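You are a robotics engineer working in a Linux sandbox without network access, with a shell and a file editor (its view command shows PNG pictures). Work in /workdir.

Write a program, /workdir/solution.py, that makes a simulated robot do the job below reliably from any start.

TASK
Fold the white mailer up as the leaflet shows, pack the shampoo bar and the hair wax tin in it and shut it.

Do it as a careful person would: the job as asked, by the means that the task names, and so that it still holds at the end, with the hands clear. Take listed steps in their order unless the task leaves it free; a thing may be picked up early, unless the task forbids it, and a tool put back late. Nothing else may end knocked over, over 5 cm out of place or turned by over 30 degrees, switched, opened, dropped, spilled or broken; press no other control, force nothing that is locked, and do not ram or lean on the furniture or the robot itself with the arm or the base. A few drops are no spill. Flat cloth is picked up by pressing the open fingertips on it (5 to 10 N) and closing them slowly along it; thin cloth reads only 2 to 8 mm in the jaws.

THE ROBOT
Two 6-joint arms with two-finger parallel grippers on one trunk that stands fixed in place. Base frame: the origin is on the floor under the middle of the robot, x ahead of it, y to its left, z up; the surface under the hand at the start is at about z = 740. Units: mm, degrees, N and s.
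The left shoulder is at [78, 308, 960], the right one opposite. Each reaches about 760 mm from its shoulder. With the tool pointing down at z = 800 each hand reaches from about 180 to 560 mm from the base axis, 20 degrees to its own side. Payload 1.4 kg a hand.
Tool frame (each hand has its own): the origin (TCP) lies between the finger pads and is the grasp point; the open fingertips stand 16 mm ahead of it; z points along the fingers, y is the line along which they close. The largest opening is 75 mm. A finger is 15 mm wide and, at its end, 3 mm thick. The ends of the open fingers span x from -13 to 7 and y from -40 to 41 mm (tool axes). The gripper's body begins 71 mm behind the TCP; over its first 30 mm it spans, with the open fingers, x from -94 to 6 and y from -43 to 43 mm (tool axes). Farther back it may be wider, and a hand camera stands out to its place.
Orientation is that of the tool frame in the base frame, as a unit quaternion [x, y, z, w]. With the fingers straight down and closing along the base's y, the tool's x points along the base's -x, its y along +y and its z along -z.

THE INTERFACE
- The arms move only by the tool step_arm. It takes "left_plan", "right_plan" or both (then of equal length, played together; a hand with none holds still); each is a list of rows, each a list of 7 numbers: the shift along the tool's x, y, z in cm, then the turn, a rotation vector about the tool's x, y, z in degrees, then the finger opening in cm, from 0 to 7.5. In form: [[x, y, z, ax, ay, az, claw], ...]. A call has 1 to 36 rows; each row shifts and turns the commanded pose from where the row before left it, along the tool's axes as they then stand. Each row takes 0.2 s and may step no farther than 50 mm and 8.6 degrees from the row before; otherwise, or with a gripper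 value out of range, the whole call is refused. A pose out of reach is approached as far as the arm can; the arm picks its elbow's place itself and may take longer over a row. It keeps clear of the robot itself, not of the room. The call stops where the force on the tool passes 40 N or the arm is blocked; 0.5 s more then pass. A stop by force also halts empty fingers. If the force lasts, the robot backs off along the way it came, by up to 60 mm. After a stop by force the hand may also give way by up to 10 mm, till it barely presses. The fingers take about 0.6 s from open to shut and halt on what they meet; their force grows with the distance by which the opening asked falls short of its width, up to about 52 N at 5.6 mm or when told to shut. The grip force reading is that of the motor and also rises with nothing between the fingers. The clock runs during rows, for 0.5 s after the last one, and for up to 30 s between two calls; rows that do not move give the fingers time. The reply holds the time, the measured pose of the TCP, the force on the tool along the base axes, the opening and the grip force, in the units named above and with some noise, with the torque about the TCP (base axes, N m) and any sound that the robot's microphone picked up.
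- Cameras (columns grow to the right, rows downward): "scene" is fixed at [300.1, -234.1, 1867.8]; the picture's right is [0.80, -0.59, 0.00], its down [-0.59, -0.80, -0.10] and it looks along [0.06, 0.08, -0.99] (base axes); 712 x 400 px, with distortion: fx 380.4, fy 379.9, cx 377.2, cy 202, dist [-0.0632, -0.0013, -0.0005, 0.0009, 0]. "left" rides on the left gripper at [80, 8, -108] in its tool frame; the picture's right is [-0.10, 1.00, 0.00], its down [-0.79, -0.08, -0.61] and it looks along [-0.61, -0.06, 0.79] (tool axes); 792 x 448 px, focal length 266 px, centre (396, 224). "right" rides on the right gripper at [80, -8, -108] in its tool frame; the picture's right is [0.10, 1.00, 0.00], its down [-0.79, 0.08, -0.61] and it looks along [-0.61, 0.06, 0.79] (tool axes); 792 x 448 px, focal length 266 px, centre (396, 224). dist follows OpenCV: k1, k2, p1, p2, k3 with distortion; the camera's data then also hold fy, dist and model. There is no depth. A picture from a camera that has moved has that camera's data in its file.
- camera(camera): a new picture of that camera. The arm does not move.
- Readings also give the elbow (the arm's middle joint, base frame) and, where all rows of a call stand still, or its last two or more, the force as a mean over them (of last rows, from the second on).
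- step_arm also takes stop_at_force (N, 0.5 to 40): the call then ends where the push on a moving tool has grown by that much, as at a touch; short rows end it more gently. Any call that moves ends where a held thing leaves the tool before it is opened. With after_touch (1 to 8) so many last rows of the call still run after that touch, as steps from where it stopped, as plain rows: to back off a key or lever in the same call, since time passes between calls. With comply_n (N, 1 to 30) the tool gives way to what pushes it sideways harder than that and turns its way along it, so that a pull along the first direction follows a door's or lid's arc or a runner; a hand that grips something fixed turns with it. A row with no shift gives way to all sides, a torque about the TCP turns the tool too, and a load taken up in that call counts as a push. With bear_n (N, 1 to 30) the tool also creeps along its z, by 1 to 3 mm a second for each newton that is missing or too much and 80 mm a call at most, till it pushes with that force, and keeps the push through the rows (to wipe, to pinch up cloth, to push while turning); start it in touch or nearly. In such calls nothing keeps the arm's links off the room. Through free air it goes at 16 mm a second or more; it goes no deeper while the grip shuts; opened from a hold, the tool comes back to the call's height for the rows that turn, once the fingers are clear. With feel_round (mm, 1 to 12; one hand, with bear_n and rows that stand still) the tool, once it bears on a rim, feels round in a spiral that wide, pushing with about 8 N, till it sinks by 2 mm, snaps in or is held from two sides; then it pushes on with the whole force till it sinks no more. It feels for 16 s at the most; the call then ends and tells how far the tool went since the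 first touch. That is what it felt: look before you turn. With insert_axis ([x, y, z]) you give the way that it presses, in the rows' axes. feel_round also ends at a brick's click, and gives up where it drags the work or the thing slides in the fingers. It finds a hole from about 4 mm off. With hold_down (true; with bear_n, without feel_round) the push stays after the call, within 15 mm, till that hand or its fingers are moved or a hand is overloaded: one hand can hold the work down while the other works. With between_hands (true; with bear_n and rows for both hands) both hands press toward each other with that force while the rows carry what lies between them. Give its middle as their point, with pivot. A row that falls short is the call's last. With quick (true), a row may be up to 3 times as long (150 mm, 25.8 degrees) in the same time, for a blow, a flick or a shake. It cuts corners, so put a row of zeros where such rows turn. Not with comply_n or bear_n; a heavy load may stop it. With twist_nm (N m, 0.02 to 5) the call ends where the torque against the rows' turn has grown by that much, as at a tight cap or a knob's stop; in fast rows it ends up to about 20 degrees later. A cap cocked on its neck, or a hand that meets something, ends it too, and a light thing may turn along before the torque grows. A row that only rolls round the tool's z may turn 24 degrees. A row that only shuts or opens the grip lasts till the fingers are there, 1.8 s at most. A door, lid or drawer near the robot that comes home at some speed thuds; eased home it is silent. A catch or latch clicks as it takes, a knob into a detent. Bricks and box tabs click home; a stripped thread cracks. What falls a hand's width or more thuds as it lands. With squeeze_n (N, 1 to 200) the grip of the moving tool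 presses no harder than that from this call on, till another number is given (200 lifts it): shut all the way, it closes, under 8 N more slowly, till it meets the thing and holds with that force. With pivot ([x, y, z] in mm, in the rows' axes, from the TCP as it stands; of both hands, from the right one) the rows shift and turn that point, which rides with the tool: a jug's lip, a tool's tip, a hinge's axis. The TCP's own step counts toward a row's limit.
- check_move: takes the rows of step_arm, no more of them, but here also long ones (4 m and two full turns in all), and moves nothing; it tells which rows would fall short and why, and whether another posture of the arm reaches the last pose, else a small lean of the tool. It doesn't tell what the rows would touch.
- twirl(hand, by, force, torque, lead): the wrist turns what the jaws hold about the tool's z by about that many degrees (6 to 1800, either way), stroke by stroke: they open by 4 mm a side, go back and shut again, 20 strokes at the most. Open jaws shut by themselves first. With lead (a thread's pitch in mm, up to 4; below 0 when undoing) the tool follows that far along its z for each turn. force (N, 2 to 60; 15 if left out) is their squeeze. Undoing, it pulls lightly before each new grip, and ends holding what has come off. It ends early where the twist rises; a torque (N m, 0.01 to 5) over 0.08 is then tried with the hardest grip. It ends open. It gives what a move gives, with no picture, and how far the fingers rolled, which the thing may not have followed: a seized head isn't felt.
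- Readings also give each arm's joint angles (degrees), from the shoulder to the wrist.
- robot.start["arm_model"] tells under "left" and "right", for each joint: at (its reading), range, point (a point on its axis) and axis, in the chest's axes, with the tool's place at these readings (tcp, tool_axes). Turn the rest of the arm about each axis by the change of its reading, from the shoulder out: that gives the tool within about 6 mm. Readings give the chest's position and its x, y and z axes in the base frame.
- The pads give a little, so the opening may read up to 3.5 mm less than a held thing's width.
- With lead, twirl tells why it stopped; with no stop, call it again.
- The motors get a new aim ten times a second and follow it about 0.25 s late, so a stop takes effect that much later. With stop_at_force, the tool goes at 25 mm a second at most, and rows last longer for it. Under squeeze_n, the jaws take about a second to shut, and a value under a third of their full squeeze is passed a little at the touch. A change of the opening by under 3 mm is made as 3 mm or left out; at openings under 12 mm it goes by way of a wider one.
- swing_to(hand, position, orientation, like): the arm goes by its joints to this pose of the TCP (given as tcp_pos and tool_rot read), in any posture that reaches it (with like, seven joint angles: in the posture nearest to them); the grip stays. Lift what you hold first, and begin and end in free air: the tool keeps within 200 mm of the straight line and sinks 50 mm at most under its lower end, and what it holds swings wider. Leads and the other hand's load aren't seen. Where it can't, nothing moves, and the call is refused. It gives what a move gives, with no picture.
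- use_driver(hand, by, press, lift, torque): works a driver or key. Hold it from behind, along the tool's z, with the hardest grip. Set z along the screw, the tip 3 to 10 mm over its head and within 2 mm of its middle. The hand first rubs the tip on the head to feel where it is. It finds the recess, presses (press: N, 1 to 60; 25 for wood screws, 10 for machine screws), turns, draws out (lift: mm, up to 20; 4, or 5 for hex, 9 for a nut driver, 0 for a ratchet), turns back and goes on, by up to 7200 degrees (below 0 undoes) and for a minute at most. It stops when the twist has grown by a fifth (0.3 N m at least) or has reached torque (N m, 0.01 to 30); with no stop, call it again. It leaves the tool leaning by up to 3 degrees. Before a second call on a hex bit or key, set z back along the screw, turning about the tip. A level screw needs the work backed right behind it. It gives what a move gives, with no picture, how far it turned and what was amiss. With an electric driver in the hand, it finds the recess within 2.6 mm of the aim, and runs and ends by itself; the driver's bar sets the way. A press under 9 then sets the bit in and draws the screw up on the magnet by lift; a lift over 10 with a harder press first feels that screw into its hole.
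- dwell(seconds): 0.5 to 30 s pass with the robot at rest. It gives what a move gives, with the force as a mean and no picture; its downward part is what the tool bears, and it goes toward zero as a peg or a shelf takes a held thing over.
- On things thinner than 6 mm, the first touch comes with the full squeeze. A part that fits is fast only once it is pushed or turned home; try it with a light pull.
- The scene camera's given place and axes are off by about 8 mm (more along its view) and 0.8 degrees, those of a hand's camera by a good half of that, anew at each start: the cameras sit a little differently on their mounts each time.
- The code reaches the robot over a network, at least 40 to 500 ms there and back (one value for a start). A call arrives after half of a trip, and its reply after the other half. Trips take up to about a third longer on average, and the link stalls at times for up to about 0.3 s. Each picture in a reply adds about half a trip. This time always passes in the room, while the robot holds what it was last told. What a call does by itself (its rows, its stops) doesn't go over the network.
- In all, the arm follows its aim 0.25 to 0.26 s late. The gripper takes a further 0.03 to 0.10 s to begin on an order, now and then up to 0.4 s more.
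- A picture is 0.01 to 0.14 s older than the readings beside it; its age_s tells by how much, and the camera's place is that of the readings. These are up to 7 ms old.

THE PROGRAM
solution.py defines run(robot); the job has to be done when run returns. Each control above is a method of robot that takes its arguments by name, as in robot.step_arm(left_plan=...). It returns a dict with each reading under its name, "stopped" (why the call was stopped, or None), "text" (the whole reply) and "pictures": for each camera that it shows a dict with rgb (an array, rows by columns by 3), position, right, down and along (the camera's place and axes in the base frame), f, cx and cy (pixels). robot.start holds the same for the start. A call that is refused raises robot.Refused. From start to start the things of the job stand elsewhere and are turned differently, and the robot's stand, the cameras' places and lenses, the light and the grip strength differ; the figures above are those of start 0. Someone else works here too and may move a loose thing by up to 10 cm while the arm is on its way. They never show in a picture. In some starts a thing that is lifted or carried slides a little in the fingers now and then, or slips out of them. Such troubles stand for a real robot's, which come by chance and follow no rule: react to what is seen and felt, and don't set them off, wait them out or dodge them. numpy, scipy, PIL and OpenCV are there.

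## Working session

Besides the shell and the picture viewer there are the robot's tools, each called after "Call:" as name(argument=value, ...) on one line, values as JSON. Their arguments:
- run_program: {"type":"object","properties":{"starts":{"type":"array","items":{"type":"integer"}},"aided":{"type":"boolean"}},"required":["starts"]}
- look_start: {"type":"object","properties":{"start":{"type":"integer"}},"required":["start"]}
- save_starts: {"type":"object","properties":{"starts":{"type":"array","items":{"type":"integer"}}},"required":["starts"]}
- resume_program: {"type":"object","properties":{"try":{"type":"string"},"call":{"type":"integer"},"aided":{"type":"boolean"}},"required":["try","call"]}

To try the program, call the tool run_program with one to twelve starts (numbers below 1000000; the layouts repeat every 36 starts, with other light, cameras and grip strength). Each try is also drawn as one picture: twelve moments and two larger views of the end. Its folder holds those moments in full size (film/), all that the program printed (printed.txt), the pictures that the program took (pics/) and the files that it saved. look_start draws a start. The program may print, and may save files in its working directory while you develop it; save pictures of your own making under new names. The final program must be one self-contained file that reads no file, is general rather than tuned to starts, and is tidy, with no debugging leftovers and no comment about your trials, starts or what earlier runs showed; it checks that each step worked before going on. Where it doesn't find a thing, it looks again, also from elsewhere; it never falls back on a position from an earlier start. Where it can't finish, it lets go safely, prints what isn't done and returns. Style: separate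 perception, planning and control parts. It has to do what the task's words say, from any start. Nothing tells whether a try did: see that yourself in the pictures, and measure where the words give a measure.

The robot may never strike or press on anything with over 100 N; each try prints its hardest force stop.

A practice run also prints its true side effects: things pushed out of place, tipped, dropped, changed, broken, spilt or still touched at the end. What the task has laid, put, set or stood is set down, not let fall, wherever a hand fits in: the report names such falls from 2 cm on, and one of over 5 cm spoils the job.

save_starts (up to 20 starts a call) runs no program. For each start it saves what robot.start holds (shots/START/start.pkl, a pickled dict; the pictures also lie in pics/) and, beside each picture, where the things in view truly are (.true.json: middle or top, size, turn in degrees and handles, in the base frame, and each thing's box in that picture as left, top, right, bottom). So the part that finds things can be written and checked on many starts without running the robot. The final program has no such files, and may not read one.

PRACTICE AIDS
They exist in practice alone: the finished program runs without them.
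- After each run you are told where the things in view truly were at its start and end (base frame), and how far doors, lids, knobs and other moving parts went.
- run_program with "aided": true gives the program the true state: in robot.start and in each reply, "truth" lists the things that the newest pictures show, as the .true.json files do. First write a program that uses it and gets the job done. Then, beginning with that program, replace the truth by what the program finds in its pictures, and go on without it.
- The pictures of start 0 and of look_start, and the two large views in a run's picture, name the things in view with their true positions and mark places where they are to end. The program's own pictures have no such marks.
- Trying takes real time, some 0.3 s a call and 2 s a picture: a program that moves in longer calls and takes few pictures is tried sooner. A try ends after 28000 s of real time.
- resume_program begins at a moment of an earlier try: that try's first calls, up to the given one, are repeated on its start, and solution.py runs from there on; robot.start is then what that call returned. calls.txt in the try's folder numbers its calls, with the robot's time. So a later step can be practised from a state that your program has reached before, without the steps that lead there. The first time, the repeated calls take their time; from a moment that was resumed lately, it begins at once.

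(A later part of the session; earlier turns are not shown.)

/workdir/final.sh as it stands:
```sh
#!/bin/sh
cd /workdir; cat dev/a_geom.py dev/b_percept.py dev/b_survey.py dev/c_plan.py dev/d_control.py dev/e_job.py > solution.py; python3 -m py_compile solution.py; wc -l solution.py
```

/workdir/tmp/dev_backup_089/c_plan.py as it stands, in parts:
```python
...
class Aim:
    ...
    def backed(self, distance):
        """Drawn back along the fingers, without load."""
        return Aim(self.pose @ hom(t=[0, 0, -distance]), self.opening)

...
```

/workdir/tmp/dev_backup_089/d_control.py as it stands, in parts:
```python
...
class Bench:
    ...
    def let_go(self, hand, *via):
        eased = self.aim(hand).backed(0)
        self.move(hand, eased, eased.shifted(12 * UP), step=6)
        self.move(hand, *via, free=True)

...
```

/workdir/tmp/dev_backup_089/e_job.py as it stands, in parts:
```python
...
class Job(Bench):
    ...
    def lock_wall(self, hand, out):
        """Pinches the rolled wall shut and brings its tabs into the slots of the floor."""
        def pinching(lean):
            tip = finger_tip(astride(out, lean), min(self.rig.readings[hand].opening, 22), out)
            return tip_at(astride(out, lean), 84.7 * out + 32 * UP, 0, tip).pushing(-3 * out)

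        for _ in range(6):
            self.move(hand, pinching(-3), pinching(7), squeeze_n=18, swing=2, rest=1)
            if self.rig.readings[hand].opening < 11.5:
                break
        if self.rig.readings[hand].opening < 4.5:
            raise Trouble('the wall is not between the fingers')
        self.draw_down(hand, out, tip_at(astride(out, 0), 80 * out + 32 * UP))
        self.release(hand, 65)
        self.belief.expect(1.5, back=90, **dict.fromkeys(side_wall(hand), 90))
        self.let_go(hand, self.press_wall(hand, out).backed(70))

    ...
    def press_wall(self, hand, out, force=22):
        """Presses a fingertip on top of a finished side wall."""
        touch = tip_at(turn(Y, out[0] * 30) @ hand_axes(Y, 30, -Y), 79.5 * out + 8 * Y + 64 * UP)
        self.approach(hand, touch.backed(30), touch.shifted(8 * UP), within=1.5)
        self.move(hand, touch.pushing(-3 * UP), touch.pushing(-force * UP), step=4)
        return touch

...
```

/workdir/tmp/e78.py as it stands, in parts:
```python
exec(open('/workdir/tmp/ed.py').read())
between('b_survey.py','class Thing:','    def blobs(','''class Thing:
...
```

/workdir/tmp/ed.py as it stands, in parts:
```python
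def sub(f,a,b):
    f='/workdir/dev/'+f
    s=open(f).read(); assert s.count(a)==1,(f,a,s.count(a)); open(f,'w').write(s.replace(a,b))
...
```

```bash
cd /workdir && awk '/==== .*raise the front/{f=1} /==== .*turn the mailer/{f=0} f' runs/089_start154/log.txt | cut -c1-190 | head -60; echo; awk '/==== .*pack the thing on the left/{f=1} /==== .*on the right/{f=0} f' runs/089_start155/log.txt | cut -c1-170 | sed -n 10,26p
```

```text
==== 132 t229 raise the front wall
133 t235 raise_front:1754 l[-0 57 191] d[-0 1 -2] F[-0 -1 1] w30 | 
134 t236 raise_front:1754 l[0 55 192] d[0 -1 -1] F[-1 2 -0] w30 | 
135 t238 raise_front:1755 l[-0 54 192] d[-0 -1 -0] F[2 -2 1] w8 | 
136 t239 raise_front:1756 r[-20 -139 22] d[0 1 -3] F[-1 1 1] w0 | 
  G 137-137 raise_front:1756 r 0.87/149 0.1s B[408 -1 2] err[8.4 0.6 0.5] beL=-6/-10 | 
138 t241 raise_front:1756 r[-20 -140 24] d[0 -0 -1] F[-5 2 2] w0 | 
139 t244 raise_front:1758 l[0 149 167] d[0 -2 2] F[7 -2 2] w3 | box[401 3 755 2 15] back=73
140 t245 get_under:1688 r[-20 -141 33] d[-0 1 -1] F[2 -0 -1] w0 | 
141 t247 get_under:1689 r[-19 -128 7] d[1 -2 -0] F[-0 -0 1] w0 | 
142 t248 get_under:1689 r[-20 -126 7] d[-0 0 -0] F[2 -1 -1] w0 | 
143 t251 get_under:1690 r[-20 -90 3] d[0 0 2] F[1 -1 1] w0 | 
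144 t254 raise_front:1761 l[-0 56 193] d[-0 0 0] F[-4 5 0] w3 | box[400 9 749 3 8] back=95
145 t256 raise_front:1762 l[-1 55 194] d[-1 -0 1] F[-2 3 -0] w30 | back=92
  G 146-147 raise_front:1767 rs 0.89/241 0.2s B[408 11 2] err[7.7 2.0 -0.7] front=20/0 back=82/92 | 
148 t261 hold:1411 l[-19 21 16] d[1 -2 1] F[-4 4 2] w0 | back=83
  G 149-150 hold:1411 l 0.79/281 4.6s B[409 7 3] err[9.1 -3.0 -0.2] front=18/0 back=77/83 wingL=-5/0 feR=5/0 | 
151 t267 hold:1411 l[-20 23 15] d[0 -0 -0] F[-1 2 0] w0 | 
152 t271 hold:1412 l[-22 26 2] d[-2 3 -1] F[-3 1 26] w0 | box[400 10 741 3 0] front=16
  G 153-153 raise_front:1770 r 0.96/93 0.1s B[407 7 3] err[7.4 -2.5 0.0] back=78/83 lid=10/6 feR=5/0 wingL=-6/0 | 
154 t275 raise_front:1771 r[-20 -62 41] d[0 6 4] F[2 -4 -4] w0 | front=71
155 t278 bend:1427 r[-17 -45 4] d[3 -26 -19] F[-2 -11 2] w0 | 
157 t289 set_upright:1697 r[-21 -75 33] d[-1 -2 -2] F[0 0 -1] w0 | front=53
  G 158-159 set_upright:1698 rs 0.90/300 1.6s B[407 14 3] err[7.4 3.1 -0.3] wingL=-7/0 | 
#### TROUBLE 159 Trouble('the front wall does not stand')
160 t296 withdraw:1367 l[-19 20 4] d[3 -2 3] F[-2 0 2] w0 | 
161 t297 withdraw:1367 l[-19 24 5] d[3 1 4] F[1 -1 1] w16 | 
162 t299 withdraw:1367 l[-45 16 55] d[2 -0 -0] F[4 -6 -2] w16 | 
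163 t301 withdraw:1367 l[-46 16 152] d[2 -0 -0] F[-0 1 -1] w16 | 
164 t303 withdraw:1367 l[-51 17 242] d[0 2 -3] F[0 -1 -2] w16 | 
165 t306 withdraw:1370 l[-62 328 255] d[0 -1 0] F[-3 -1 -2] w75 | box[400 12 742 3 0]
166 t307 withdraw:1370 l[-61 330 181] d[1 1 1] F[1 -1 1] w75 | 
167 t308 withdraw:1367 r[-24 -84 32] d[-2 -2 -1] F[6 0 -4] w0 | front=50
168 t310 withdraw:1367 r[-24 -84 32] d[-3 -2 -1] F[0 1 0] w16 | box[400 16 744 2 3]
169 t311 withdraw:1367 r[-21 -129 71] d[1 -3 -2] F[-0 1 -1] w16 | box[400 15 741 2 0]
170 t313 withdraw:1367 r[-22 -132 163] d[-1 -2 -1] F[0 -1 -1] w16 | 
171 t316 withdraw:1367 r[-21 -139 245] d[-2 -1 -0] F[0 2 -1] w16 | 
172 t318 withdraw:1370 r[-98 -350 256] d[-4 0 1] F[-1 2 1] w75 | 
173 t319 withdraw:1370 r[-93 -350 181] d[1 -0 1] F[0 0 2] w75 | 
  G 174-176 attempt:2147 slr 0.94/506 0.3s B[406 18 2] err[6.2 2.6 0.4] tuck=-5/-0 | 
177 t324 raise_front:1766 r[-22 -85 16] d[-2 0 -5] F[-6 -1 3] w4 | 
  G 178-178 raise_front:1766 r 0.86/139 0.1s B[407 20 2] err[6.5 4.9 0.3]  | 
179 t325 raise_front:1766 r[-21 -86 17] d[-1 -1 -4] F[1 -0 -1] w0 | 
180 t327 raise_front:1766 r[-19 -86 21] d[1 -0 0] F[2 0 -1] w0 | 
181 t328 raise_front:1766 r[-20 -86 22] d[0 -0 1] F[3 1 -1] w0 | 
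  G 182-183 raise_front:1767 rs 0.89/352 0.2s B[406 21 2] err[5.6 6.4 0.5]  | 
184 t334 hold:1411 l[-19 24 15] d[1 1 0] F[-0 -1 1] w0 | 
  G 185-185 hold:1411 l 0.73/71 0.1s B[406 22 3] err[6.1 6.7 0.5]  | 
186 t336 hold:1411 l[-20 23 15] d[0 0 -0] F[0 -1 -0] w0 | 
187 t340 hold:1412 l[-28 29 1] d[-8 6 -2] F[-1 0 26] w0 | back=80
  G 188-188 raise_front:1770 r 0.93/120 0.1s B[406 22 2] err[6.1 6.0 0.5]  | 
189 t342 raise_front:1771 r[-18 -54 54] d[2 14 17] F[-0 -3 -1] w0 | front=92
190 t346 bend:1427 r[-17 -27 25] d[3 -8 2] F[-4 -8 7] w0 | front=138 feL=-5 feR=-5
191 t347 bend:1435 r[-17 -26 24] d[3 -7 1] F[-3 -8 7] w0 | feL=-10 feR=-10
192 t348 bend:1435 r[-17 -25 23] d[3 -7 0] F[-4 -9 6] w0 | front=141 feL=-12 feR=-12
193 t349 bend:1435 r[-17 -25 22] d[3 -6 -1] F[-1 -7 11] w0 | 
194 t350 bend:1435 r[-17 -25 22] d[3 -6 -1] F[3 -8 6] w0 | feL=-16 feR=-16
195 t351 bend:1435 r[-17 -25 21] d[3 -6 -2] F[-3 -8 10] w0 | 
196 t352 bend:1435 r[-17 -25 21] d[3 -6 -2] F[2 -8 10] w0 | front=144 feL=-19 feR=-19
198 t364 set_upright:1697 r[-20 -73 36] d[0 -0 2] F[-5 1 3] w0 | front=86 feL=-9 feR=-9

377 t701 pick:1567 l[-472 62 30] d[1 -0 0] F[1 -2 1] w75 | 
378 t703 pick:1568 l[-469 79 5] d[0 0 0] F[1 -2 1] w75 | 
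379 t705 pick:1569 l[-468 80 5] d[0 1 0] F[2 -3 1] w51 | bar[500 469 750 -15 0]
380 t706 pick:1570 l[-469 79 5] d[0 1 0] F[0 -1 0] w51 | 
381 t708 pick:1571 l[-470 80 25] d[-1 1 2] F[2 -3 -3] w51 | bar[500 469 769 -15 0]
   !! STOP stopped in row 8 (left hand): the held thing left the tool; the commanded pose is now the measured one
382 t710 fetch:1619 l[-375 52 31] d[-193 66 5] F[1 -2 -2] w34 | bar[486 423 750 -12 0]
#### TROUBLE 382 Trouble('stopped in row 8 (left hand): the held thing left the tool; the commanded pose is now the measured one')
383 t711 withdraw:1367 l[-374 51 30] d[1 -1 -1] F[-1 1 -0] w34 | 
384 t712 withdraw:1367 l[-374 52 30] d[1 -1 -1] F[0 -1 0] w50 | 
385 t714 withdraw:1367 l[-374 52 61] d[1 -0 1] F[-1 -1 -2] w50 | 
386 t715 withdraw:1370 l[-340 -74 179] d[1 -2 -1] F[-1 -1 -2] w75 | 
387 t716 withdraw:1367 r[339 -83 180] d[0 -0 0] F[-1 0 0] w75 | 
388 t717 withdraw:1367 r[339 -83 180] d[0 -0 0] F[-0 1 -0] w75 | 
389 t719 withdraw:1367 r[339 -82 211] d[1 1 2] F[0 0 -2] w75 | 
390 t720 withdraw:1370 r[341 -82 182] d[2 0 2] F[-0 1 1] w75 | 
  G 391-393 attempt:2147 slr 0.84/705 0.3s B[407 -1 -89] err[-15.0 1.4 0.8] topL=90/94 topR=90/94 innerL=90/85 innerR=90/85 | 
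```

```bash
cd /workdir && python3 - <<'EOF'
exec(open('/workdir/tmp/ed.py').read())
sub('e_job.py',"self.let_go(hand, self.press_wall(hand, out).backed(70))","self.let_go(hand, self.press_wall(hand, out, 26).backed(70))")
EOF
cat dev/a_geom.py
```

```text
"""Folds a roll-end mailer from its flat blank, packs two things in it and shuts it, with two arms."""
import contextlib
import copy
import re
from functools import partial

import cv2
import numpy as np
from scipy.spatial.transform import Rotation

HANDS = ('left', 'right')
CAMERAS = ('scene', *HANDS)
OTHER = {'left': 'right', 'right': 'left'}
SIDE = {'left': 1, 'right': -1}
X, Y, UP = np.eye(3)
TIP = np.array([3.0, 0.0, 16.0])


class Trouble(Exception):
    """Something did not go as planned."""


# ---------------------------------------------------------------- geometry

def unit(v):
    v = np.asarray(v, float)
    return v / np.linalg.norm(v)


def rotv(v):
    """Rotation matrix of a rotation vector (radians)."""
    x, y, z = v
    a = np.sqrt(x * x + y * y + z * z)
    if a < 1e-12:
        return np.eye(3)
    K = np.array([[0, -z, y], [z, 0, -x], [-y, x, 0]]) / a
    return np.eye(3) + np.sin(a) * K + (1 - np.cos(a)) * K @ K


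def logr(R):
    """Rotation vector (radians) of a rotation matrix."""
    v = np.array([R[2, 1] - R[1, 2], R[0, 2] - R[2, 0], R[1, 0] - R[0, 1]]) / 2
    s, c = np.linalg.norm(v), (np.trace(R) - 1) / 2
    if c < -0.9:
        return Rotation.from_matrix(R).as_rotvec()
    return v * (np.arctan2(s, c) / s if s > 1e-9 else 1.0)


def turn(axis, degrees):
    return rotv(unit(axis) * np.radians(degrees))


def frame(z, x):
    """Axes with z as given and x as near to the given one as can be."""
    z = unit(z)
    x = np.asarray(x, float)
    x = unit(x - z * (x @ z))
    return np.column_stack([x, np.cross(z, x), z])


def hom(R=None, t=None):
    T = np.eye(4)
    if R is not None:
        T[:3, :3] = R
    if t is not None:
        T[:3, 3] = t
    return T


def about(axis, degrees, point):
    """The turn about an axis through a point."""
    R = turn(axis, degrees)
    return hom(R, point - R @ point)


def inv(T):
    return hom(T[:3, :3].T, -T[:3, :3].T @ T[:3, 3])


def apply(T, points):
    return np.asarray(points, float) @ T[:3, :3].T + T[:3, 3]


def blend(A, B, u):
    """The pose at the fraction u of the way from A to B."""
    return hom(A[:3, :3] @ rotv(u * logr(A[:3, :3].T @ B[:3, :3])), A[:3, 3] + u * (B[:3, 3] - A[:3, 3]))


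def apart(A, B):
    """Distance (mm) and angle (degrees) between two poses."""
    return np.linalg.norm(A[:3, 3] - B[:3, 3]), np.degrees(np.linalg.norm(logr(A[:3, :3].T @ B[:3, :3])))


def wrap(degrees):
    return (degrees + 180) % 360 - 180


def yaw_of(T):
    return np.degrees(np.arctan2(T[1, 0], T[0, 0]))


def inside(outline, xy):
    """Which of the points lie in the polygon."""
    P = np.asarray(outline, float)
    Q = np.roll(P, -1, 0)
    x, y = xy[..., 0, None], xy[..., 1, None]
    dy = np.where(Q[:, 1] == P[:, 1], 1e-9, Q[:, 1] - P[:, 1])
    crossed = ((P[:, 1] > y) != (Q[:, 1] > y)) & (x < P[:, 0] + (y - P[:, 1]) * (Q[:, 0] - P[:, 0]) / dy)
    return crossed.sum(-1) % 2 == 1


# ---------------------------------------------------------------- the mailer
# Its frame: origin in the middle of the floor panel, x to its right, y toward the lid, z up.

CARD = 3.0
TABLE = 740.0


def level_pose(x, y, yaw):
    return hom(turn(UP, yaw), [x, y, TABLE])


def mirror(points):
    return [(-x, y) for x, y in points][::-1]


def arc(cx, cy, r, first, last, n=5):
    return [(cx + r * np.cos(a), cy + r * np.sin(a)) for a in np.radians(np.linspace(first, last, n))]


def panel_table():
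    """name -> (parent, a point of its crease, direction away from the crease, outline), on the flat blank."""
    tuck = [(67.5, 212)] + arc(50.5, 248.7, 17, 0, 90)
    ear = [(80, 54.8), (124, 54.8), (127.3, 58), (127.3, 95.3), (103, 108.7), (80, 110.5)]
    table = {
        'floor': (None, (0, 0), (0, 1), [(83.2, -51.5), (83.2, 51.5), (-83.2, 51.5), (-83.2, -51.5)]),
        'front': ('floor', (0, -51.5), (0, -1),
                  [(-80, -51.5), (-80, -112)] + arc(0, -112, 9.5, 180, 0) + [(80, -112), (80, -51.5)]),
        'back': ('floor', (0, 51.5), (0, 1), [(80, 51.5), (80, 112.5), (-80, 112.5), (-80, 51.5)]),
        'lid': ('back', (0, 112.5), (0, 1), [(72.1, 112.5), (72.1, 212), (-72.1, 212), (-72.1, 112.5)]),
        'tuck': ('lid', (0, 212), (0, 1), tuck + mirror(tuck)),
    }
    sides = {
        'outer': ('floor', 83.2, [(83.2, -53), (144.3, -53), (144.3, 53), (83.2, 53)]),
        'top': ('outer', 144.3, [(144.3, -49), (151.1, -49), (151.1, 49), (144.3, 49)]),
        'inner': ('top', 151.1, [(151.1, -49), (209.8, -46), (209.8, 46), (151.1, 49)]),
        'backear': ('back', 80, ear),
        'frontear': ('front', 80, [(x, -y) for x, y in ear][::-1]),
        'wing': ('lid', 72.1, [(72.1, 114.5), (85, 117.8), (97, 124.5), (110, 137.5), (123.5, 156),
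                               (123.5, 187.5), (72.1, 204)]),
    }
    for tag, s in (('R', 1), ('L', -1)):
        for name, (parent, x, outline) in sides.items():
            table[name + tag] = (parent + tag if parent in sides else parent, (s * x, 0), (s, 0),
                                 outline if s > 0 else mirror(outline))
    return table


PANELS = panel_table()
NAMES = list(PANELS)
FOLDS = NAMES[1:]


def panel_poses(angles):
    """Pose of each panel in the mailer's frame, for crease angles in degrees."""
    poses = {'floor': np.eye(4)}
    for name in FOLDS:
        parent, point, out, _ = PANELS[name]
        R = turn((out[1], -out[0], 0), angles.get(name, 0))
        c = np.array([*point, 0.0])
        poses[name] = poses[parent] @ hom(R, c - R @ c)
    return poses


def side_wall(side):
    """The panels that make up the left or the right wall."""
    return [name + side[0].upper() for name in ('outer', 'top', 'inner', 'backear', 'frontear')]


def carried_by(name):
    """The panel and all that hang on it."""
    return [name] + [m for child in FOLDS if PANELS[child][0] == name for m in carried_by(child)]


# ---------------------------------------------------------------- the arms

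def slab(x0, x1, y0, y1, z):
    return [(x, y, z) for x in (x0, x1) for y in (y0, y1)]


def hand_hulls(hand, opening):
    """Corners of convex pieces that make up a hand, in its tool frame."""
    cuts = [slab(-1, 7, 0, 1.6, 16), slab(-21, 7, 0, 6, -10), slab(-40, 7, 0, 16, -32),
            slab(-62, 7, 0, 23, -47), slab(-90, 7, 0, 23, -53), slab(-90, 7, 0, 23, -70)]
    hulls = [(np.array(a + b) + [0, opening / 2, 0]) * [1, s, 1] for s in (1, -1) for a, b in zip(cuts, cuts[1:])]
    hulls.append(np.array(slab(-94, 7, -43, 43, -62) + slab(-94, 7, -43, 43, -95)))
    hulls.append(np.array([(x, y, z) for x, y in arc(-44, 0, 33, 0, 315, 8) for z in (-95, -200)]))
    y = 8 if hand == 'left' else -8
    hulls.append(np.array(slab(-15, 80, y - 7, y + 7, -112) + slab(-15, 80, y - 7, y + 7, -128)))
    hulls.append(np.array(slab(72, 104, y - 15, y + 15, -102) + slab(72, 104, y - 15, y + 15, -134)))
    return [h.astype(float) for h in hulls]


def camera_mount(hand):
    s = 1 if hand == 'left' else -1
    return hom(frame([-0.6092, -0.0596 * s, 0.7908], [-0.0974 * s, 0.9952, 0]), [79.8, 7.8 * s, -108.2])


class Chain:
    """Kinematics of one arm; angles in radians, without the joint that does not move."""
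    MOVING = [0, 1, 3, 4, 5, 6]
    STRETCHED = np.radians(22)

    def __init__(self, start, hand):
        model = start['arm_model'][hand]
        chest = np.array(start['chest position'], float)
        self.at = np.radians(model['at'])[self.MOVING]
        self.limits = np.radians(model['range'])[self.MOVING]
        self.limits[2, 0] = self.STRETCHED
        self.points = np.array(model['point'])[self.MOVING] + chest
        self.axes = np.array([unit(a) for a in np.array(model['axis'])[self.MOVING]])
        x, _, z = model['tool_axes']
        self.tool = hom(frame(z, x), np.array(model['tcp']) + chest)

    def links(self, q):
        """Pose of the tool, and a point and the direction of each joint's axis."""
        R, t = np.eye(3), np.zeros(3)
        points, axes = np.empty((6, 3)), np.empty((6, 3))
        for i in range(6):
            points[i], axes[i] = R @ self.points[i] + t, R @ self.axes[i]
            R = R @ rotv(self.axes[i] * (q[i] - self.at[i]))
            t = points[i] - R @ self.points[i]
        return hom(R, t) @ self.tool, points, axes

    def forward(self, q):
        return self.links(q)[0]

    def jacobian(self, q):
        T, points, axes = self.links(q)
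        return np.vstack([np.cross(axes, T[:3, 3] - points).T, axes.T])

    def solve(self, goal, q, steps=40):
        """Joint angles for a pose, from a guess, and what is left of the error (mm)."""
        for _ in range(steps):
            T, points, axes = self.links(q)
            e = np.r_[goal[:3, 3] - T[:3, 3], 200 * logr(goal[:3, :3] @ T[:3, :3].T)]
            if e @ e < 0.01:
                break
            J = np.vstack([np.cross(axes, T[:3, 3] - points).T, 200 * axes.T])
            dq = np.linalg.solve(J.T @ J + 25 * np.eye(6), J.T @ e)
            q = np.clip(q + dq * min(1, 0.3 / np.abs(dq).max()), *self.limits.T)
        return q, np.linalg.norm(e)

    def rods(self, q):
        """Wrist and forearm as rods with round ends: both ends and the radius."""
        _, points, axes = self.links(q)
        motor = points[4] + 15 * axes[4]
        return [(points[4], motor + 10 * axes[4], 36), (motor, points[3], 32), (points[3], points[2], 36)]

    def margin(self, q):
        """Degrees that are left to the nearest joint limit."""
        return np.degrees(min((q - self.limits[:, 0]).min(), (self.limits[:, 1] - q).min()))


class Reading:
    """What a reply tells about one arm."""

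    def __init__(self, reply, hand):
        self.pose = hom(Rotation.from_quat(reply[hand + '_tool_rot']).as_matrix(), reply[hand + '_tcp_pos'])
        self.q = np.radians(reply[hand + '_joint angles'])[Chain.MOVING]
        self.opening = float(reply[hand + '_gripper_width'])
        self.force = np.array(reply[hand + '_force'], float)
```

```bash
cd /workdir && sed -n 1,72p dev/b_survey.py; sed -n 120,160p dev/b_survey.py; sed -n 135,240p dev/c_plan.py
```

```text
class Sight:
    """A view together with where its camera is thought to be."""

    def __init__(self, view, belief):
        self.view, self.camera = view, belief.camera(view)
        self.hidden = belief.robot_depth(view, self.camera)
        for name, pose in panel_poses(belief.angles()).items():
            corners = apply(belief.box() @ pose, [(x, y, 0) for x, y in PANELS[name][3]])
            local = apply(inv(self.camera), np.maximum(corners, [-np.inf, -np.inf, TABLE + 15]))
            if corners[:, 2].max() > TABLE + 25 and local[:, 2].min() > 15:
                cv2.fillPoly(self.hidden, [np.clip(view.pixels(local), -5e3, 5e3).astype(np.int32)], 0)

    def project(self, points):
        """Pixels of points, and whether the camera has them in plain view."""
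        local = apply(inv(self.camera), points)
        uv = self.view.pixels(local)
        free = self.view.sample(self.hidden, uv) > np.linalg.norm(local, axis=-1)
        return uv, free & self.view.within(uv) & (local[..., 2] > 25) & (np.abs(local[..., :2]).max(-1) < 1.6 * local[..., 2])


class TableMap:
    """What a camera shows of the plane of the table, as seen from above."""
    STEP = 6.0
    XS, YS = np.arange(60, 900, STEP), np.arange(-720, 720, STEP)

    def __init__(self, sight):
        self.grid = np.stack(np.meshgrid(self.XS, self.YS, [TABLE], indexing='ij'), -1)[:, :, 0]
        uv, self.seen = sight.project(self.grid)
        cool, shade = (sight.view.sample(image, uv) for image in (sight.view.cool, sight.view.shade))
        grey = np.clip((cool - 0.06) / 0.12, 0, 1)
        self.wood = (self.seen * (1 - grey)).astype(np.float32)
        self.card = (self.seen * grey * np.clip((shade + 0.35) / 0.35, 0, 1)).astype(np.float32)

    @classmethod
    def blank(cls, yaw, size=48):
        """The flat blank as a stencil, with the middle of its floor panel in the middle."""
        stencil = np.zeros((2 * size + 1, 2 * size + 1), np.uint8)
        for *_, outline in PANELS.values():
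            corners = np.array(outline) @ turn(UP, yaw)[:2, :2].T / cls.STEP + size
            cv2.fillPoly(stencil, [np.round(16 * corners[:, ::-1]).astype(np.int32)], 1, shift=4)
        return stencil

    def find_blank(self):
        """How well the flat blank fits at best (up to 2), and its x, y and yaw there."""
        within = 2 * self.card - self.seen.astype(np.float32)
        fits = []
        for yaw in range(0, 360, 4):
            stencil = self.blank(yaw)
            core = cv2.erode(stencil, np.ones((3, 3), np.uint8))
            ring = cv2.dilate(stencil, np.ones((7, 7), np.uint8)) - stencil
            score = sum(cv2.filter2D(image, -1, part.astype(np.float32) / part.sum(), borderType=cv2.BORDER_CONSTANT)
                        for image, part in ((within, core), (self.wood - self.card, ring)))
            i, j = np.unravel_index(score.argmax(), score.shape)
            fits.append((score[i, j], self.XS[i], self.YS[j], yaw))
        return max(fits)


def free_table(table_map, box):
    """From where to where, along x, the middle of the table is free but for the flat blank."""
    grid = table_map.grid
    local = apply(inv(box), grid)[..., :2]
    blank = np.any([inside(outline, local) for *_, outline in PANELS.values()], 0)
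    counted = (np.abs(grid[..., 1]) < 400) & (cv2.dilate(blank.astype(np.uint8), np.ones((7, 7), np.uint8)) == 0)
    wood, card, seen = (share * counted for share in (table_map.wood, table_map.card, table_map.seen))
    table = (wood.sum(1) > 0.6 * seen.sum(1)) & (seen.sum(1) > 10)
    white = cv2.erode((card > 0.6 * seen).astype(np.uint8), np.ones((1, 7), np.uint8))
    xs = TableMap.XS
    return xs[np.argmax(table)], xs[(white.any(1) & (xs > 520)) | (xs > 800)][0]


            pose = hom(turn(UP, guess[2]), [*guess[:2], ground])
            return self.overlap(sight, pose, lambda uv: (uv - corner) / scale, colours, free)

        def climb(guess, steps):
            best = score(guess)
            for step in steps:
                moves = step * np.vstack([np.eye(3), -np.eye(3)]) * [1, 1, 0 if self.circular else 1.5]
                while (better := max((score(guess + m), tuple(guess + m)) for m in moves))[0] > best:
                    best, guess = better[0], np.array(better[1])
            return best, tuple(guess)

        starts = [np.array([*(place - turn(UP, yaw)[:2, 1] * aside), yaw]) for yaw in self.yaws for aside in (0, 14)]
        starts = sorted((climb(guess, [6]) for guess in sorted(starts, key=score)[-10:]), reverse=True)[:3]
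        return max(climb(np.array(guess), [3, 1.5, 0.7]) for _, guess in starts)

    def find(self, sight, ground=TABLE):
        """How well the thing fits at best in a view (0 to 1), and its x, y and yaw there."""
        return max([self.fit(sight, np.array(place), ground) for place in self.blobs(sight, ground)] + [(0.0, (0, 0, 0))])


def bar_coats(length=39.0, width=26.0, height=20.0, band=15.0):
    """The bar's carton is green on its sides and in a band on its top; the rest of the top is brown."""
    corners = np.array([(length, -width, 0), (length, width, 0), (-length, width, 0), (-length, -width, 0)])
    sides = [(np.array([a, b, b + height * UP, a + height * UP]), a + b) for a, b in zip(corners, np.roll(corners, -1, 0))]

    def top(first, last):
        return np.array([(length, first, height), (length, last, height), (-length, last, height), (-length, first, height)]), UP

    return [(lambda view: ramp(view.green, 0.15, 0.45), [*sides, top(width - band, width)]),
            (lambda view: ramp(view.cool, -0.05, -0.1) * ramp(view.green, 0.15, 0.08), [top(-width, width - band)])]


def tin_coats(radius=23.5, height=18.0):
    """The tin has a blue label on its lid."""
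    label = np.array([(x, y, height) for x, y in arc(0, 0, radius, 0, 340, 18)])
    return [(lambda view: ramp(view.cool, 0.25, 0.45) * ramp(view.green, -0.03, 0.03), [(label, UP)])]


BAR = Thing('shampoo bar', 78.0, 20.0, bar_coats())
TIN = Thing('hair wax tin', 52.0, 18.0, tin_coats())


def outward(chain, point):
    """The level direction and the distance from an arm's base to a point."""
    way = np.array([*(np.asarray(point)[:2] - chain.points[0, :2]), 0])
    return unit(way), np.linalg.norm(way)


def from_above(chain, point, opening=0.0, lean=0.0, tilt=0.0, spin=0.0):
    """An easy aim for a point of the base frame: the farther and higher, the more the fingers lean outward."""
    out, far = outward(chain, point)
    R = hand_axes(out, np.clip((far - 400) / 5 + (point[2] - TABLE) / 10 + lean, -12, 38), -out)
    return tip_at(turn(out, tilt) @ R @ turn(UP, spin), point, opening)


def overlook(chain, hand, target, short, height, lean=0.0, tilt=0.0, spin=0.0):
    """An aim from which a hand's camera sees a place on the table."""
    out, far = outward(chain, target)
    point = chain.points[0] * [1, 1, 0] + out * np.clip(far - short, 290, 490) + (TABLE + height) * UP
    return from_above(chain, point, 75, lean, SIDE[hand] * tilt, SIDE[hand] * spin)


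def room_for(chain, hand, poses):
    """For poses that follow one another: the degrees left to a joint's end, or 0 where it can't be."""
    out = outward(chain, poses[0][:3, 3])[0]
    q = np.radians([0, 30, 90, 60, 90, 0])
    q[0] = np.arctan2(out[1], out[0]) * np.sign(chain.axes[0, 2])
    q[5] = np.clip(-logr(chain.forward(q)[:3, :3].T @ poses[0][:3, :3])[2], *chain.limits[5])
    body, rooms = np.vstack(hand_hulls(hand, 0)[-3:]), []
    for pose in poses:
        q, short = chain.solve(pose, q)
        x, _, z = apply(pose, body).T
        rooms.append(0 if short > 1 or ((x < 195) & (z < 960)).any() else chain.margin(q))
    return np.array(rooms)


BLANK_MIDDLE = np.array([0.0, 50.0, 0.0])
PRESS_POINTS = np.array([(s * x, y, CARD) for s in (1, -1) for x, y in
                         [(180, 0), (115, 0), (100, 82), (100, -80), (40, -82), (95, 165), (35, 238), (35, 160)]])


def blank_between(now, goal, u):
    """The mailer's frame part way to a goal, turning about the middle of the blank."""
    return blend(now @ hom(t=BLANK_MIDDLE), goal @ hom(t=BLANK_MIDDLE), u) @ hom(t=-BLANK_MIDDLE)


def plan_drag(chains, now, goal, near_edge):
    """The frames through which two fingertips can slide the flat blank toward a goal, and each hand's track."""
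    frames = [blank_between(now, goal, u) for u in np.linspace(0, 1, 11)]
    tracks = np.stack([apply(T, PRESS_POINTS) for T in frames], 1)
    rooms, arms = {}, {}
    for hand, chain in chains.items():
        rooms[hand] = np.array([room_for(chain, hand, [from_above(chain, p).pose for p in track]) for track in tracks])
        rooms[hand] *= tracks[..., 0] > near_edge + 25
        out = np.array([[outward(chain, p)[0] for p in track] for track in tracks])
        arms[hand] = tracks[:, :, None] + out[:, :, None] * np.array([-200, -150, -100, -50, 0, 45, 90])[:, None]
    options = []
    for i, j in np.ndindex(len(tracks), len(tracks)):
        gap = np.linalg.norm(arms['left'][i][:, :, None] - arms['right'][j][:, None], axis=-1).min((1, 2))
        span = np.linalg.norm(PRESS_POINTS[i] - PRESS_POINTS[j])
        room = np.minimum(rooms['left'][i], rooms['right'][j])
        n = np.cumprod((room > 9) & (gap > 130) & (tracks[i, :, 1] - tracks[j, :, 1] > 90) & (span > 180)).sum()
        options.append((n + min(room[:n].min(), 25) / 100 + min(span, 320) / 1000 if n else 0, n, i, j))
    _, n, i, j = max(options)
    if n < 2:
        raise Trouble('the blank is out of reach')
    return frames[:n], {'left': tracks[i, :n], 'right': tracks[j, :n]}


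def grip_at(place, heading, lean, tilt=0.0, ground=TABLE):
    """The grip across a thing that lies on the table, with the fingers leaning toward a heading (degrees)."""
    along = turn(UP, heading)[:, 0]
    return tip_at(turn(along, tilt) @ hand_axes(along, lean, -along), [*place[:2], ground + 5], 75)


def aside(hand, lean, tilt):
    """The grip at a spot out of the way, where a thing can be set down with this lean of the fingers."""
    return grip_at((min(480, 460 + 4 * lean), SIDE[hand] * 460), 0, lean, tilt)


def plan_grip(chain, hand, thing, place, leans):
    """The heading, lean and tilt that leave the arm most room at a thing, or None."""
    options = []
    for heading in place[2] + np.array(thing.headings):
        if abs(wrap(heading)) > 135:
            continue
        for lean in leans:
            for tilt in (0, 8, -8):
                grip = grip_at(place, heading, lean, tilt)
                room = room_for(chain, hand, [grip.backed(55).pose, grip.pose, grip.shifted(25 * UP).pose]).min()
                if room > 6:
                    options.append((min(room, 25) - abs(tilt) - abs(lean - 20) / 10 - abs(wrap(heading)) / 90, heading, lean, tilt))
                    break
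    return max(options)[1:] if options else None


def plan_tow(chain, hand, thing, place):
    """The aim that puts the shut fingers on top of a thing, and the way that they are to tow it."""
    way = 70 * unit([420 - place[0], SIDE[hand] * 420 - place[1], 0])
    top = np.array([*place[:2], TABLE + thing.height]) + 10 * unit(way)
    stances = [(0, 0, 0), (0, 25, 0), (0, 42, 0), (30 * SIDE[hand], 42, 0), (90, 0, 30), (-90, 0, -30)]
    touches = [tip_at(grip_at(top, *stance).pose[:3, :3], top) for stance in stances]
    rooms = [room_for(chain, hand, [t.shifted(by).pose for by in (70 * UP, 0 * UP, way, way + 70 * UP)]).min() for t in touches]
    if max(rooms) < 4:
        raise Trouble(f'the {thing.name} is out of reach')
    return touches[np.argmax(rooms)], way
```

```bash
cd /workdir && ./final.sh && cp solution.py tmp/final_090.py && rm -rf tmp/dev_backup_090 && cp -r dev tmp/dev_backup_090 && (python3 -m pyflakes solution.py 2>&1 | head); grep -n "open(\|pickle\|truth\|log(" solution.py | grep -v "np.log"; awk 'length>130' solution.py | wc -l; md5sum solution.py
```

```text
2164 solution.py
python3.13: No module named pyflakes
1
10789a2e0ca74321db63ea8e33ab6736  solution.py
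```

Call:
run_program(starts=[162,163,164,165,166,167,168,169,170,171,172,173])

```text
start 162: the program ran to its end; ended at 1040 s after 575 calls; force stops 0; side effects: none; picture: runs/090_start162/film.png
truly, at the start (base frame, mm): white mailer middle [359.0, 124.0, 741.0], turned 80.0 degrees; shampoo bar middle [252.0, 315.0, 750.0], turned -173.0 degrees; white mailer inside top [355.0, 125.0, 743.0], turned 80.0 degrees; hair wax tin middle [348.0, -280.0, 749.0], turned -12.0 degrees; white mailer right back ear middle [298.0, 239.0, 741.0], turned to 0.0 degrees (shut 90.0, open 0.0); white mailer right lid wing middle [216.0, 245.0, 741.0], turned to 0.0 degrees (shut 90.0, open 0.0); white mailer right outer wall middle [379.0, 236.0, 741.0], turned to -0.0 degrees (shut 90.0, open 0.0); white mailer right wall top middle [385.0, 270.0, 741.0], turned to -0.0 degrees (shut 90.0, open 0.0); white mailer right inner wall middle [391.0, 302.0, 741.0], turned to -0.0 degrees (shut 90.0, open 0.0); white mailer back wall middle [279.0, 138.0, 741.0], turned to -0.0 degrees (shut 90.0, open 0.0); white mailer left inner wall middle [328.0, -54.0, 741.0], turned to -0.0 degrees (shut 90.0, open 0.0); white mailer left wall top middle [334.0, -22.0, 741.0], turned to -0.0 degrees (shut 90.0, open 0.0); white mailer lid middle [199.0, 152.0, 741.0], turned to -0.0 degrees (shut 90.0, open 0.0); white mailer left back ear middle [262.0, 37.0, 741.0], turned to 0.0 degrees (shut 90.0, open 0.0); white mailer left outer wall middle [339.0, 12.0, 741.0], turned to -0.0 degrees (shut 90.0, open 0.0); white mailer right front ear middle [457.0, 211.0, 741.0], turned to -0.0 degrees (shut 90.0, open 0.0)
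truly, at the end (base frame, mm): white mailer left wall top middle [412.0, 72.0, 802.0], turned to 93.9 degrees (shut 90.0, open 0.0); white mailer right wall top middle [412.0, -88.0, 802.0], turned to 94.0 degrees (shut 90.0, open 0.0); white mailer left outer wall middle [412.0, 76.0, 772.0], turned to 89.6 degrees (shut 90.0, open 0.0); white mailer right outer wall middle [412.0, -91.0, 772.0], turned to 89.6 degrees (shut 90.0, open 0.0); white mailer left inner wall middle [412.0, 68.0, 772.0], turned to 85.4 degrees (shut 90.0, open 0.0); white mailer left lid wing middle [413.0, 64.0, 778.0], turned to 89.0 degrees (shut 90.0, open 0.0); white mailer right inner wall middle [412.0, -84.0, 772.0], turned to 85.3 degrees (shut 90.0, open 0.0); white mailer right lid wing middle [413.0, -80.0, 778.0], turned to 89.0 degrees (shut 90.0, open 0.0); white mailer lid middle [412.0, -8.0, 800.0], turned to 91.5 degrees (shut 90.0, open 0.0); white mailer front wall middle [360.0, -8.0, 772.0], turned to 89.3 degrees (shut 90.0, open 0.0); white mailer back wall middle [463.0, -8.0, 772.0], turned to 91.1 degrees (shut 90.0, open 0.0)
truly, parts that move: white mailer right back ear turns from 90 (shut) to 0 (open) degrees: 0 at the start, -21.1 to 171.2 on the way, 90.1 at the end; white mailer right lid wing turns from 90 (shut) to 0 (open) degrees: 0 at the start, -2.3 to 146.7 on the way, 89 at the end; white mailer right outer wall turns from 90 (shut) to 0 (open) degrees: -0 at the start, -0 to 90.5 on the way, 89.6 at the end; white mailer right wall top turns from 90 (shut) to 0 (open) degrees: -0 at the start, -0 to 99 on the way, 94 at the end; white mailer right inner wall turns from 90 (shut) to 0 (open) degrees: -0 at the start, -0 to 112.3 on the way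, 85.3 at the end; white mailer back wall turns from 90 (shut) to 0 (open) degrees: -0 at the start, -0 to 144 on the way, 91.1 at the end; white mailer left inner wall turns from 90 (shut) to 0 (open) degrees: -0 at the start, -0 to 114.6 on the way, 85.4 at the end; white mailer left wall top turns from 90 (shut) to 0 (open) degrees: -0 at the start, -0 to 97.6 on the way, 93.9 at the end
The mailer is folded, packed and shut.

start 163: the program ran to its end; ended at 981 s after 573 calls; force stops 0; side effects: none; picture: runs/090_start163/film.png
truly, at the start (base frame, mm): white mailer middle [474.0, 43.0, 741.0], turned -45.0 degrees; shampoo bar middle [458.0, 350.0, 750.0], turned 136.0 degrees; white mailer inside top [477.0, 45.0, 743.0], turned -45.0 degrees; hair wax tin middle [323.0, -170.0, 749.0], turned -32.0 degrees; white mailer left front ear middle [345.0, 58.0, 741.0], turned to -0.0 degrees (shut 90.0, open 0.0); white mailer front wall middle [416.0, -15.0, 741.0], turned to 0.0 degrees (shut 90.0, open 0.0); white mailer left outer wall middle [394.0, 123.0, 741.0], turned to -0.0 degrees (shut 90.0, open 0.0); white mailer right front ear middle [489.0, -87.0, 741.0], turned to -0.0 degrees (shut 90.0, open 0.0); white mailer left wall top middle [370.0, 147.0, 741.0], turned to -0.0 degrees (shut 90.0, open 0.0); white mailer left inner wall middle [346.0, 171.0, 741.0], turned to -0.0 degrees (shut 90.0, open 0.0); white mailer right outer wall middle [554.0, -38.0, 741.0], turned to -0.0 degrees (shut 90.0, open 0.0); white mailer left back ear middle [459.0, 172.0, 741.0], turned to 0.0 degrees (shut 90.0, open 0.0); white mailer back wall middle [532.0, 100.0, 741.0], turned to -0.0 degrees (shut 90.0, open 0.0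); white mailer right wall top middle [578.0, -62.0, 741.0], turned to -0.0 degrees (shut 90.0, open 0.0); white mailer right inner wall middle [602.0, -86.0, 741.0], turned to -0.0 degrees (shut 90.0, open 0.0); white mailer right back ear middle [603.0, 27.0, 741.0], turned to 0.0 degrees (shut 90.0, open 0.0)
truly, at the end (base frame, mm): white mailer left wall top middle [413.0, 85.0, 802.0], turned to 94.0 degrees (shut 90.0, open 0.0); white mailer right wall top middle [414.0, -76.0, 802.0], turned to 94.1 degrees (shut 90.0, open 0.0); white mailer left outer wall middle [413.0, 88.0, 772.0], turned to 89.6 degrees (shut 90.0, open 0.0); white mailer right outer wall middle [415.0, -79.0, 772.0], turned to 89.6 degrees (shut 90.0, open 0.0); white mailer left inner wall middle [413.0, 81.0, 772.0], turned to 85.3 degrees (shut 90.0, open 0.0); white mailer left lid wing middle [414.0, 77.0, 778.0], turned to 89.0 degrees (shut 90.0, open 0.0); white mailer right inner wall middle [414.0, -72.0, 772.0], turned to 85.2 degrees (shut 90.0, open 0.0); white mailer right lid wing middle [416.0, -66.0, 778.0], turned to 92.9 degrees (shut 90.0, open 0.0); white mailer lid middle [414.0, 5.0, 800.0], turned to 91.4 degrees (shut 90.0, open 0.0); white mailer front wall middle [362.0, 4.0, 772.0], turned to 89.3 degrees (shut 90.0, open 0.0); white mailer tuck flap middle [365.0, 4.0, 771.0], turned to 88.2 degrees (shut 90.0, open 0.0); white mailer back wall middle [464.0, 5.0, 772.0], turned to 91.1 degrees (shut 90.0, open 0.0)
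truly, parts that move: white mailer left front ear turns from 90 (shut) to 0 (open) degrees: -0 at the start, -14.2 to 164 on the way, 89.4 at the end; white mailer front wall turns from 90 (shut) to 0 (open) degrees: 0 at the start, 0 to 141.7 on the way, 89.3 at the end; white mailer left outer wall turns from 90 (shut) to 0 (open) degrees: -0 at the start, -0 to 90.4 on the way, 89.6 at the end; white mailer right front ear turns from 90 (shut) to 0 (open) degrees: -0 at the start, -14.2 to 167.1 on the way, 90 at the end; white mailer left wall top turns from 90 (shut) to 0 (open) degrees: -0 at the start, -0 to 97.8 on the way, 94 at the end; white mailer left inner wall turns from 90 (shut) to 0 (open) degrees: -0 at the start, -0 to 109.6 on the way, 85.3 at the end; white mailer right outer wall turns from 90 (shut) to 0 (open) degrees: -0 at the start, -0 to 90.4 on the way, 89.6 at the end; white mailer left back ear turns from 90 (shut) to 0 (open) degrees: 0 at the start, -22.2 to 161.6 on the way, 89.4 at the end
The mailer is folded, packed and shut.

start 164: the program ran to its end; ended at 1063 s after 567 calls; force stops 0; side effects: none; picture: runs/090_start164/film.png
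truly, at the start (base frame, mm): white mailer middle [419.0, -194.0, 741.0], turned -75.0 degrees; shampoo bar middle [380.0, 303.0, 750.0], turned 21.0 degrees; white mailer inside top [423.0, -193.0, 743.0], turned -75.0 degrees; hair wax tin middle [358.0, -434.0, 749.0], turned -47.0 degrees; white mailer right front ear middle [369.0, -314.0, 741.0], turned to -0.0 degrees (shut 90.0, open 0.0); white mailer left inner wall middle [371.0, -20.0, 741.0], turned to -0.0 degrees (shut 90.0, open 0.0); white mailer front wall middle [340.0, -216.0, 741.0], turned to 0.0 degrees (shut 90.0, open 0.0); white mailer right outer wall middle [449.0, -304.0, 741.0], turned to -0.0 degrees (shut 90.0, open 0.0); white mailer left wall top middle [380.0, -52.0, 741.0], turned to -0.0 degrees (shut 90.0, open 0.0); white mailer right wall top middle [458.0, -337.0, 741.0], turned to -0.0 degrees (shut 90.0, open 0.0); white mailer right inner wall middle [467.0, -369.0, 741.0], turned to -0.0 degrees (shut 90.0, open 0.0); white mailer left front ear middle [314.0, -117.0, 741.0], turned to -0.0 degrees (shut 90.0, open 0.0); white mailer left outer wall middle [389.0, -84.0, 741.0], turned to -0.0 degrees (shut 90.0, open 0.0); white mailer right back ear middle [524.0, -272.0, 741.0], turned to 0.0 degrees (shut 90.0, open 0.0); white mailer left back ear middle [470.0, -74.0, 741.0], turned to 0.0 degrees (shut 90.0, open 0.0); white mailer back wall middle [498.0, -172.0, 741.0], turned to -0.0 degrees (shut 90.0, open 0.0)
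truly, at the end (base frame, mm): white mailer right wall top middle [407.0, -89.0, 802.0], turned to 94.2 degrees (shut 90.0, open 0.0); white mailer left wall top middle [407.0, 71.0, 802.0], turned to 93.8 degrees (shut 90.0, open 0.0); white mailer right outer wall middle [407.0, -92.0, 772.0], turned to 89.6 degrees (shut 90.0, open 0.0); white mailer left outer wall middle [407.0, 75.0, 772.0], turned to 89.6 degrees (shut 90.0, open 0.0); white mailer right inner wall middle [407.0, -85.0, 772.0], turned to 85.1 degrees (shut 90.0, open 0.0); white mailer right lid wing middle [408.0, -81.0, 778.0], turned to 89.0 degrees (shut 90.0, open 0.0); white mailer left inner wall middle [407.0, 68.0, 772.0], turned to 85.5 degrees (shut 90.0, open 0.0); white mailer left lid wing middle [409.0, 64.0, 778.0], turned to 89.0 degrees (shut 90.0, open 0.0); white mailer lid middle [408.0, -9.0, 800.0], turned to 91.5 degrees (shut 90.0, open 0.0); white mailer front wall middle [355.0, -9.0, 772.0], turned to 89.3 degrees (shut 90.0, open 0.0); white mailer back wall middle [458.0, -9.0, 772.0], turned to 91.1 degrees (shut 90.0, open 0.0)
truly, parts that move: white mailer right front ear turns from 90 (shut) to 0 (open) degrees: -0 at the start, -18 to 168.1 on the way, 90 at the end; white mailer left inner wall turns from 90 (shut) to 0 (open) degrees: -0 at the start, -0 to 112.9 on the way, 85.5 at the end; white mailer front wall turns from 90 (shut) to 0 (open) degrees: 0 at the start, 0 to 142.9 on the way, 89.3 at the end; white mailer right outer wall turns from 90 (shut) to 0 (open) degrees: -0 at the start, -0 to 90.5 on the way, 89.6 at the end; white mailer left wall top turns from 90 (shut) to 0 (open) degrees: -0 at the start, -0 to 98 on the way, 93.8 at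 the end; white mailer right wall top turns from 90 (shut) to 0 (open) degrees: -0 at the start, -0 to 99.1 on the way, 94.2 at the end; white mailer right inner wall turns from 90 (shut) to 0 (open) degrees: -0 at the start, -0 to 109.6 on the way, 85.1 at the end; white mailer left front ear turns from 90 (shut) to 0 (open) degrees: -0 at the start, -18 to 163.2 on the way, 89.4 at the end
The mailer is folded, packed and shut.

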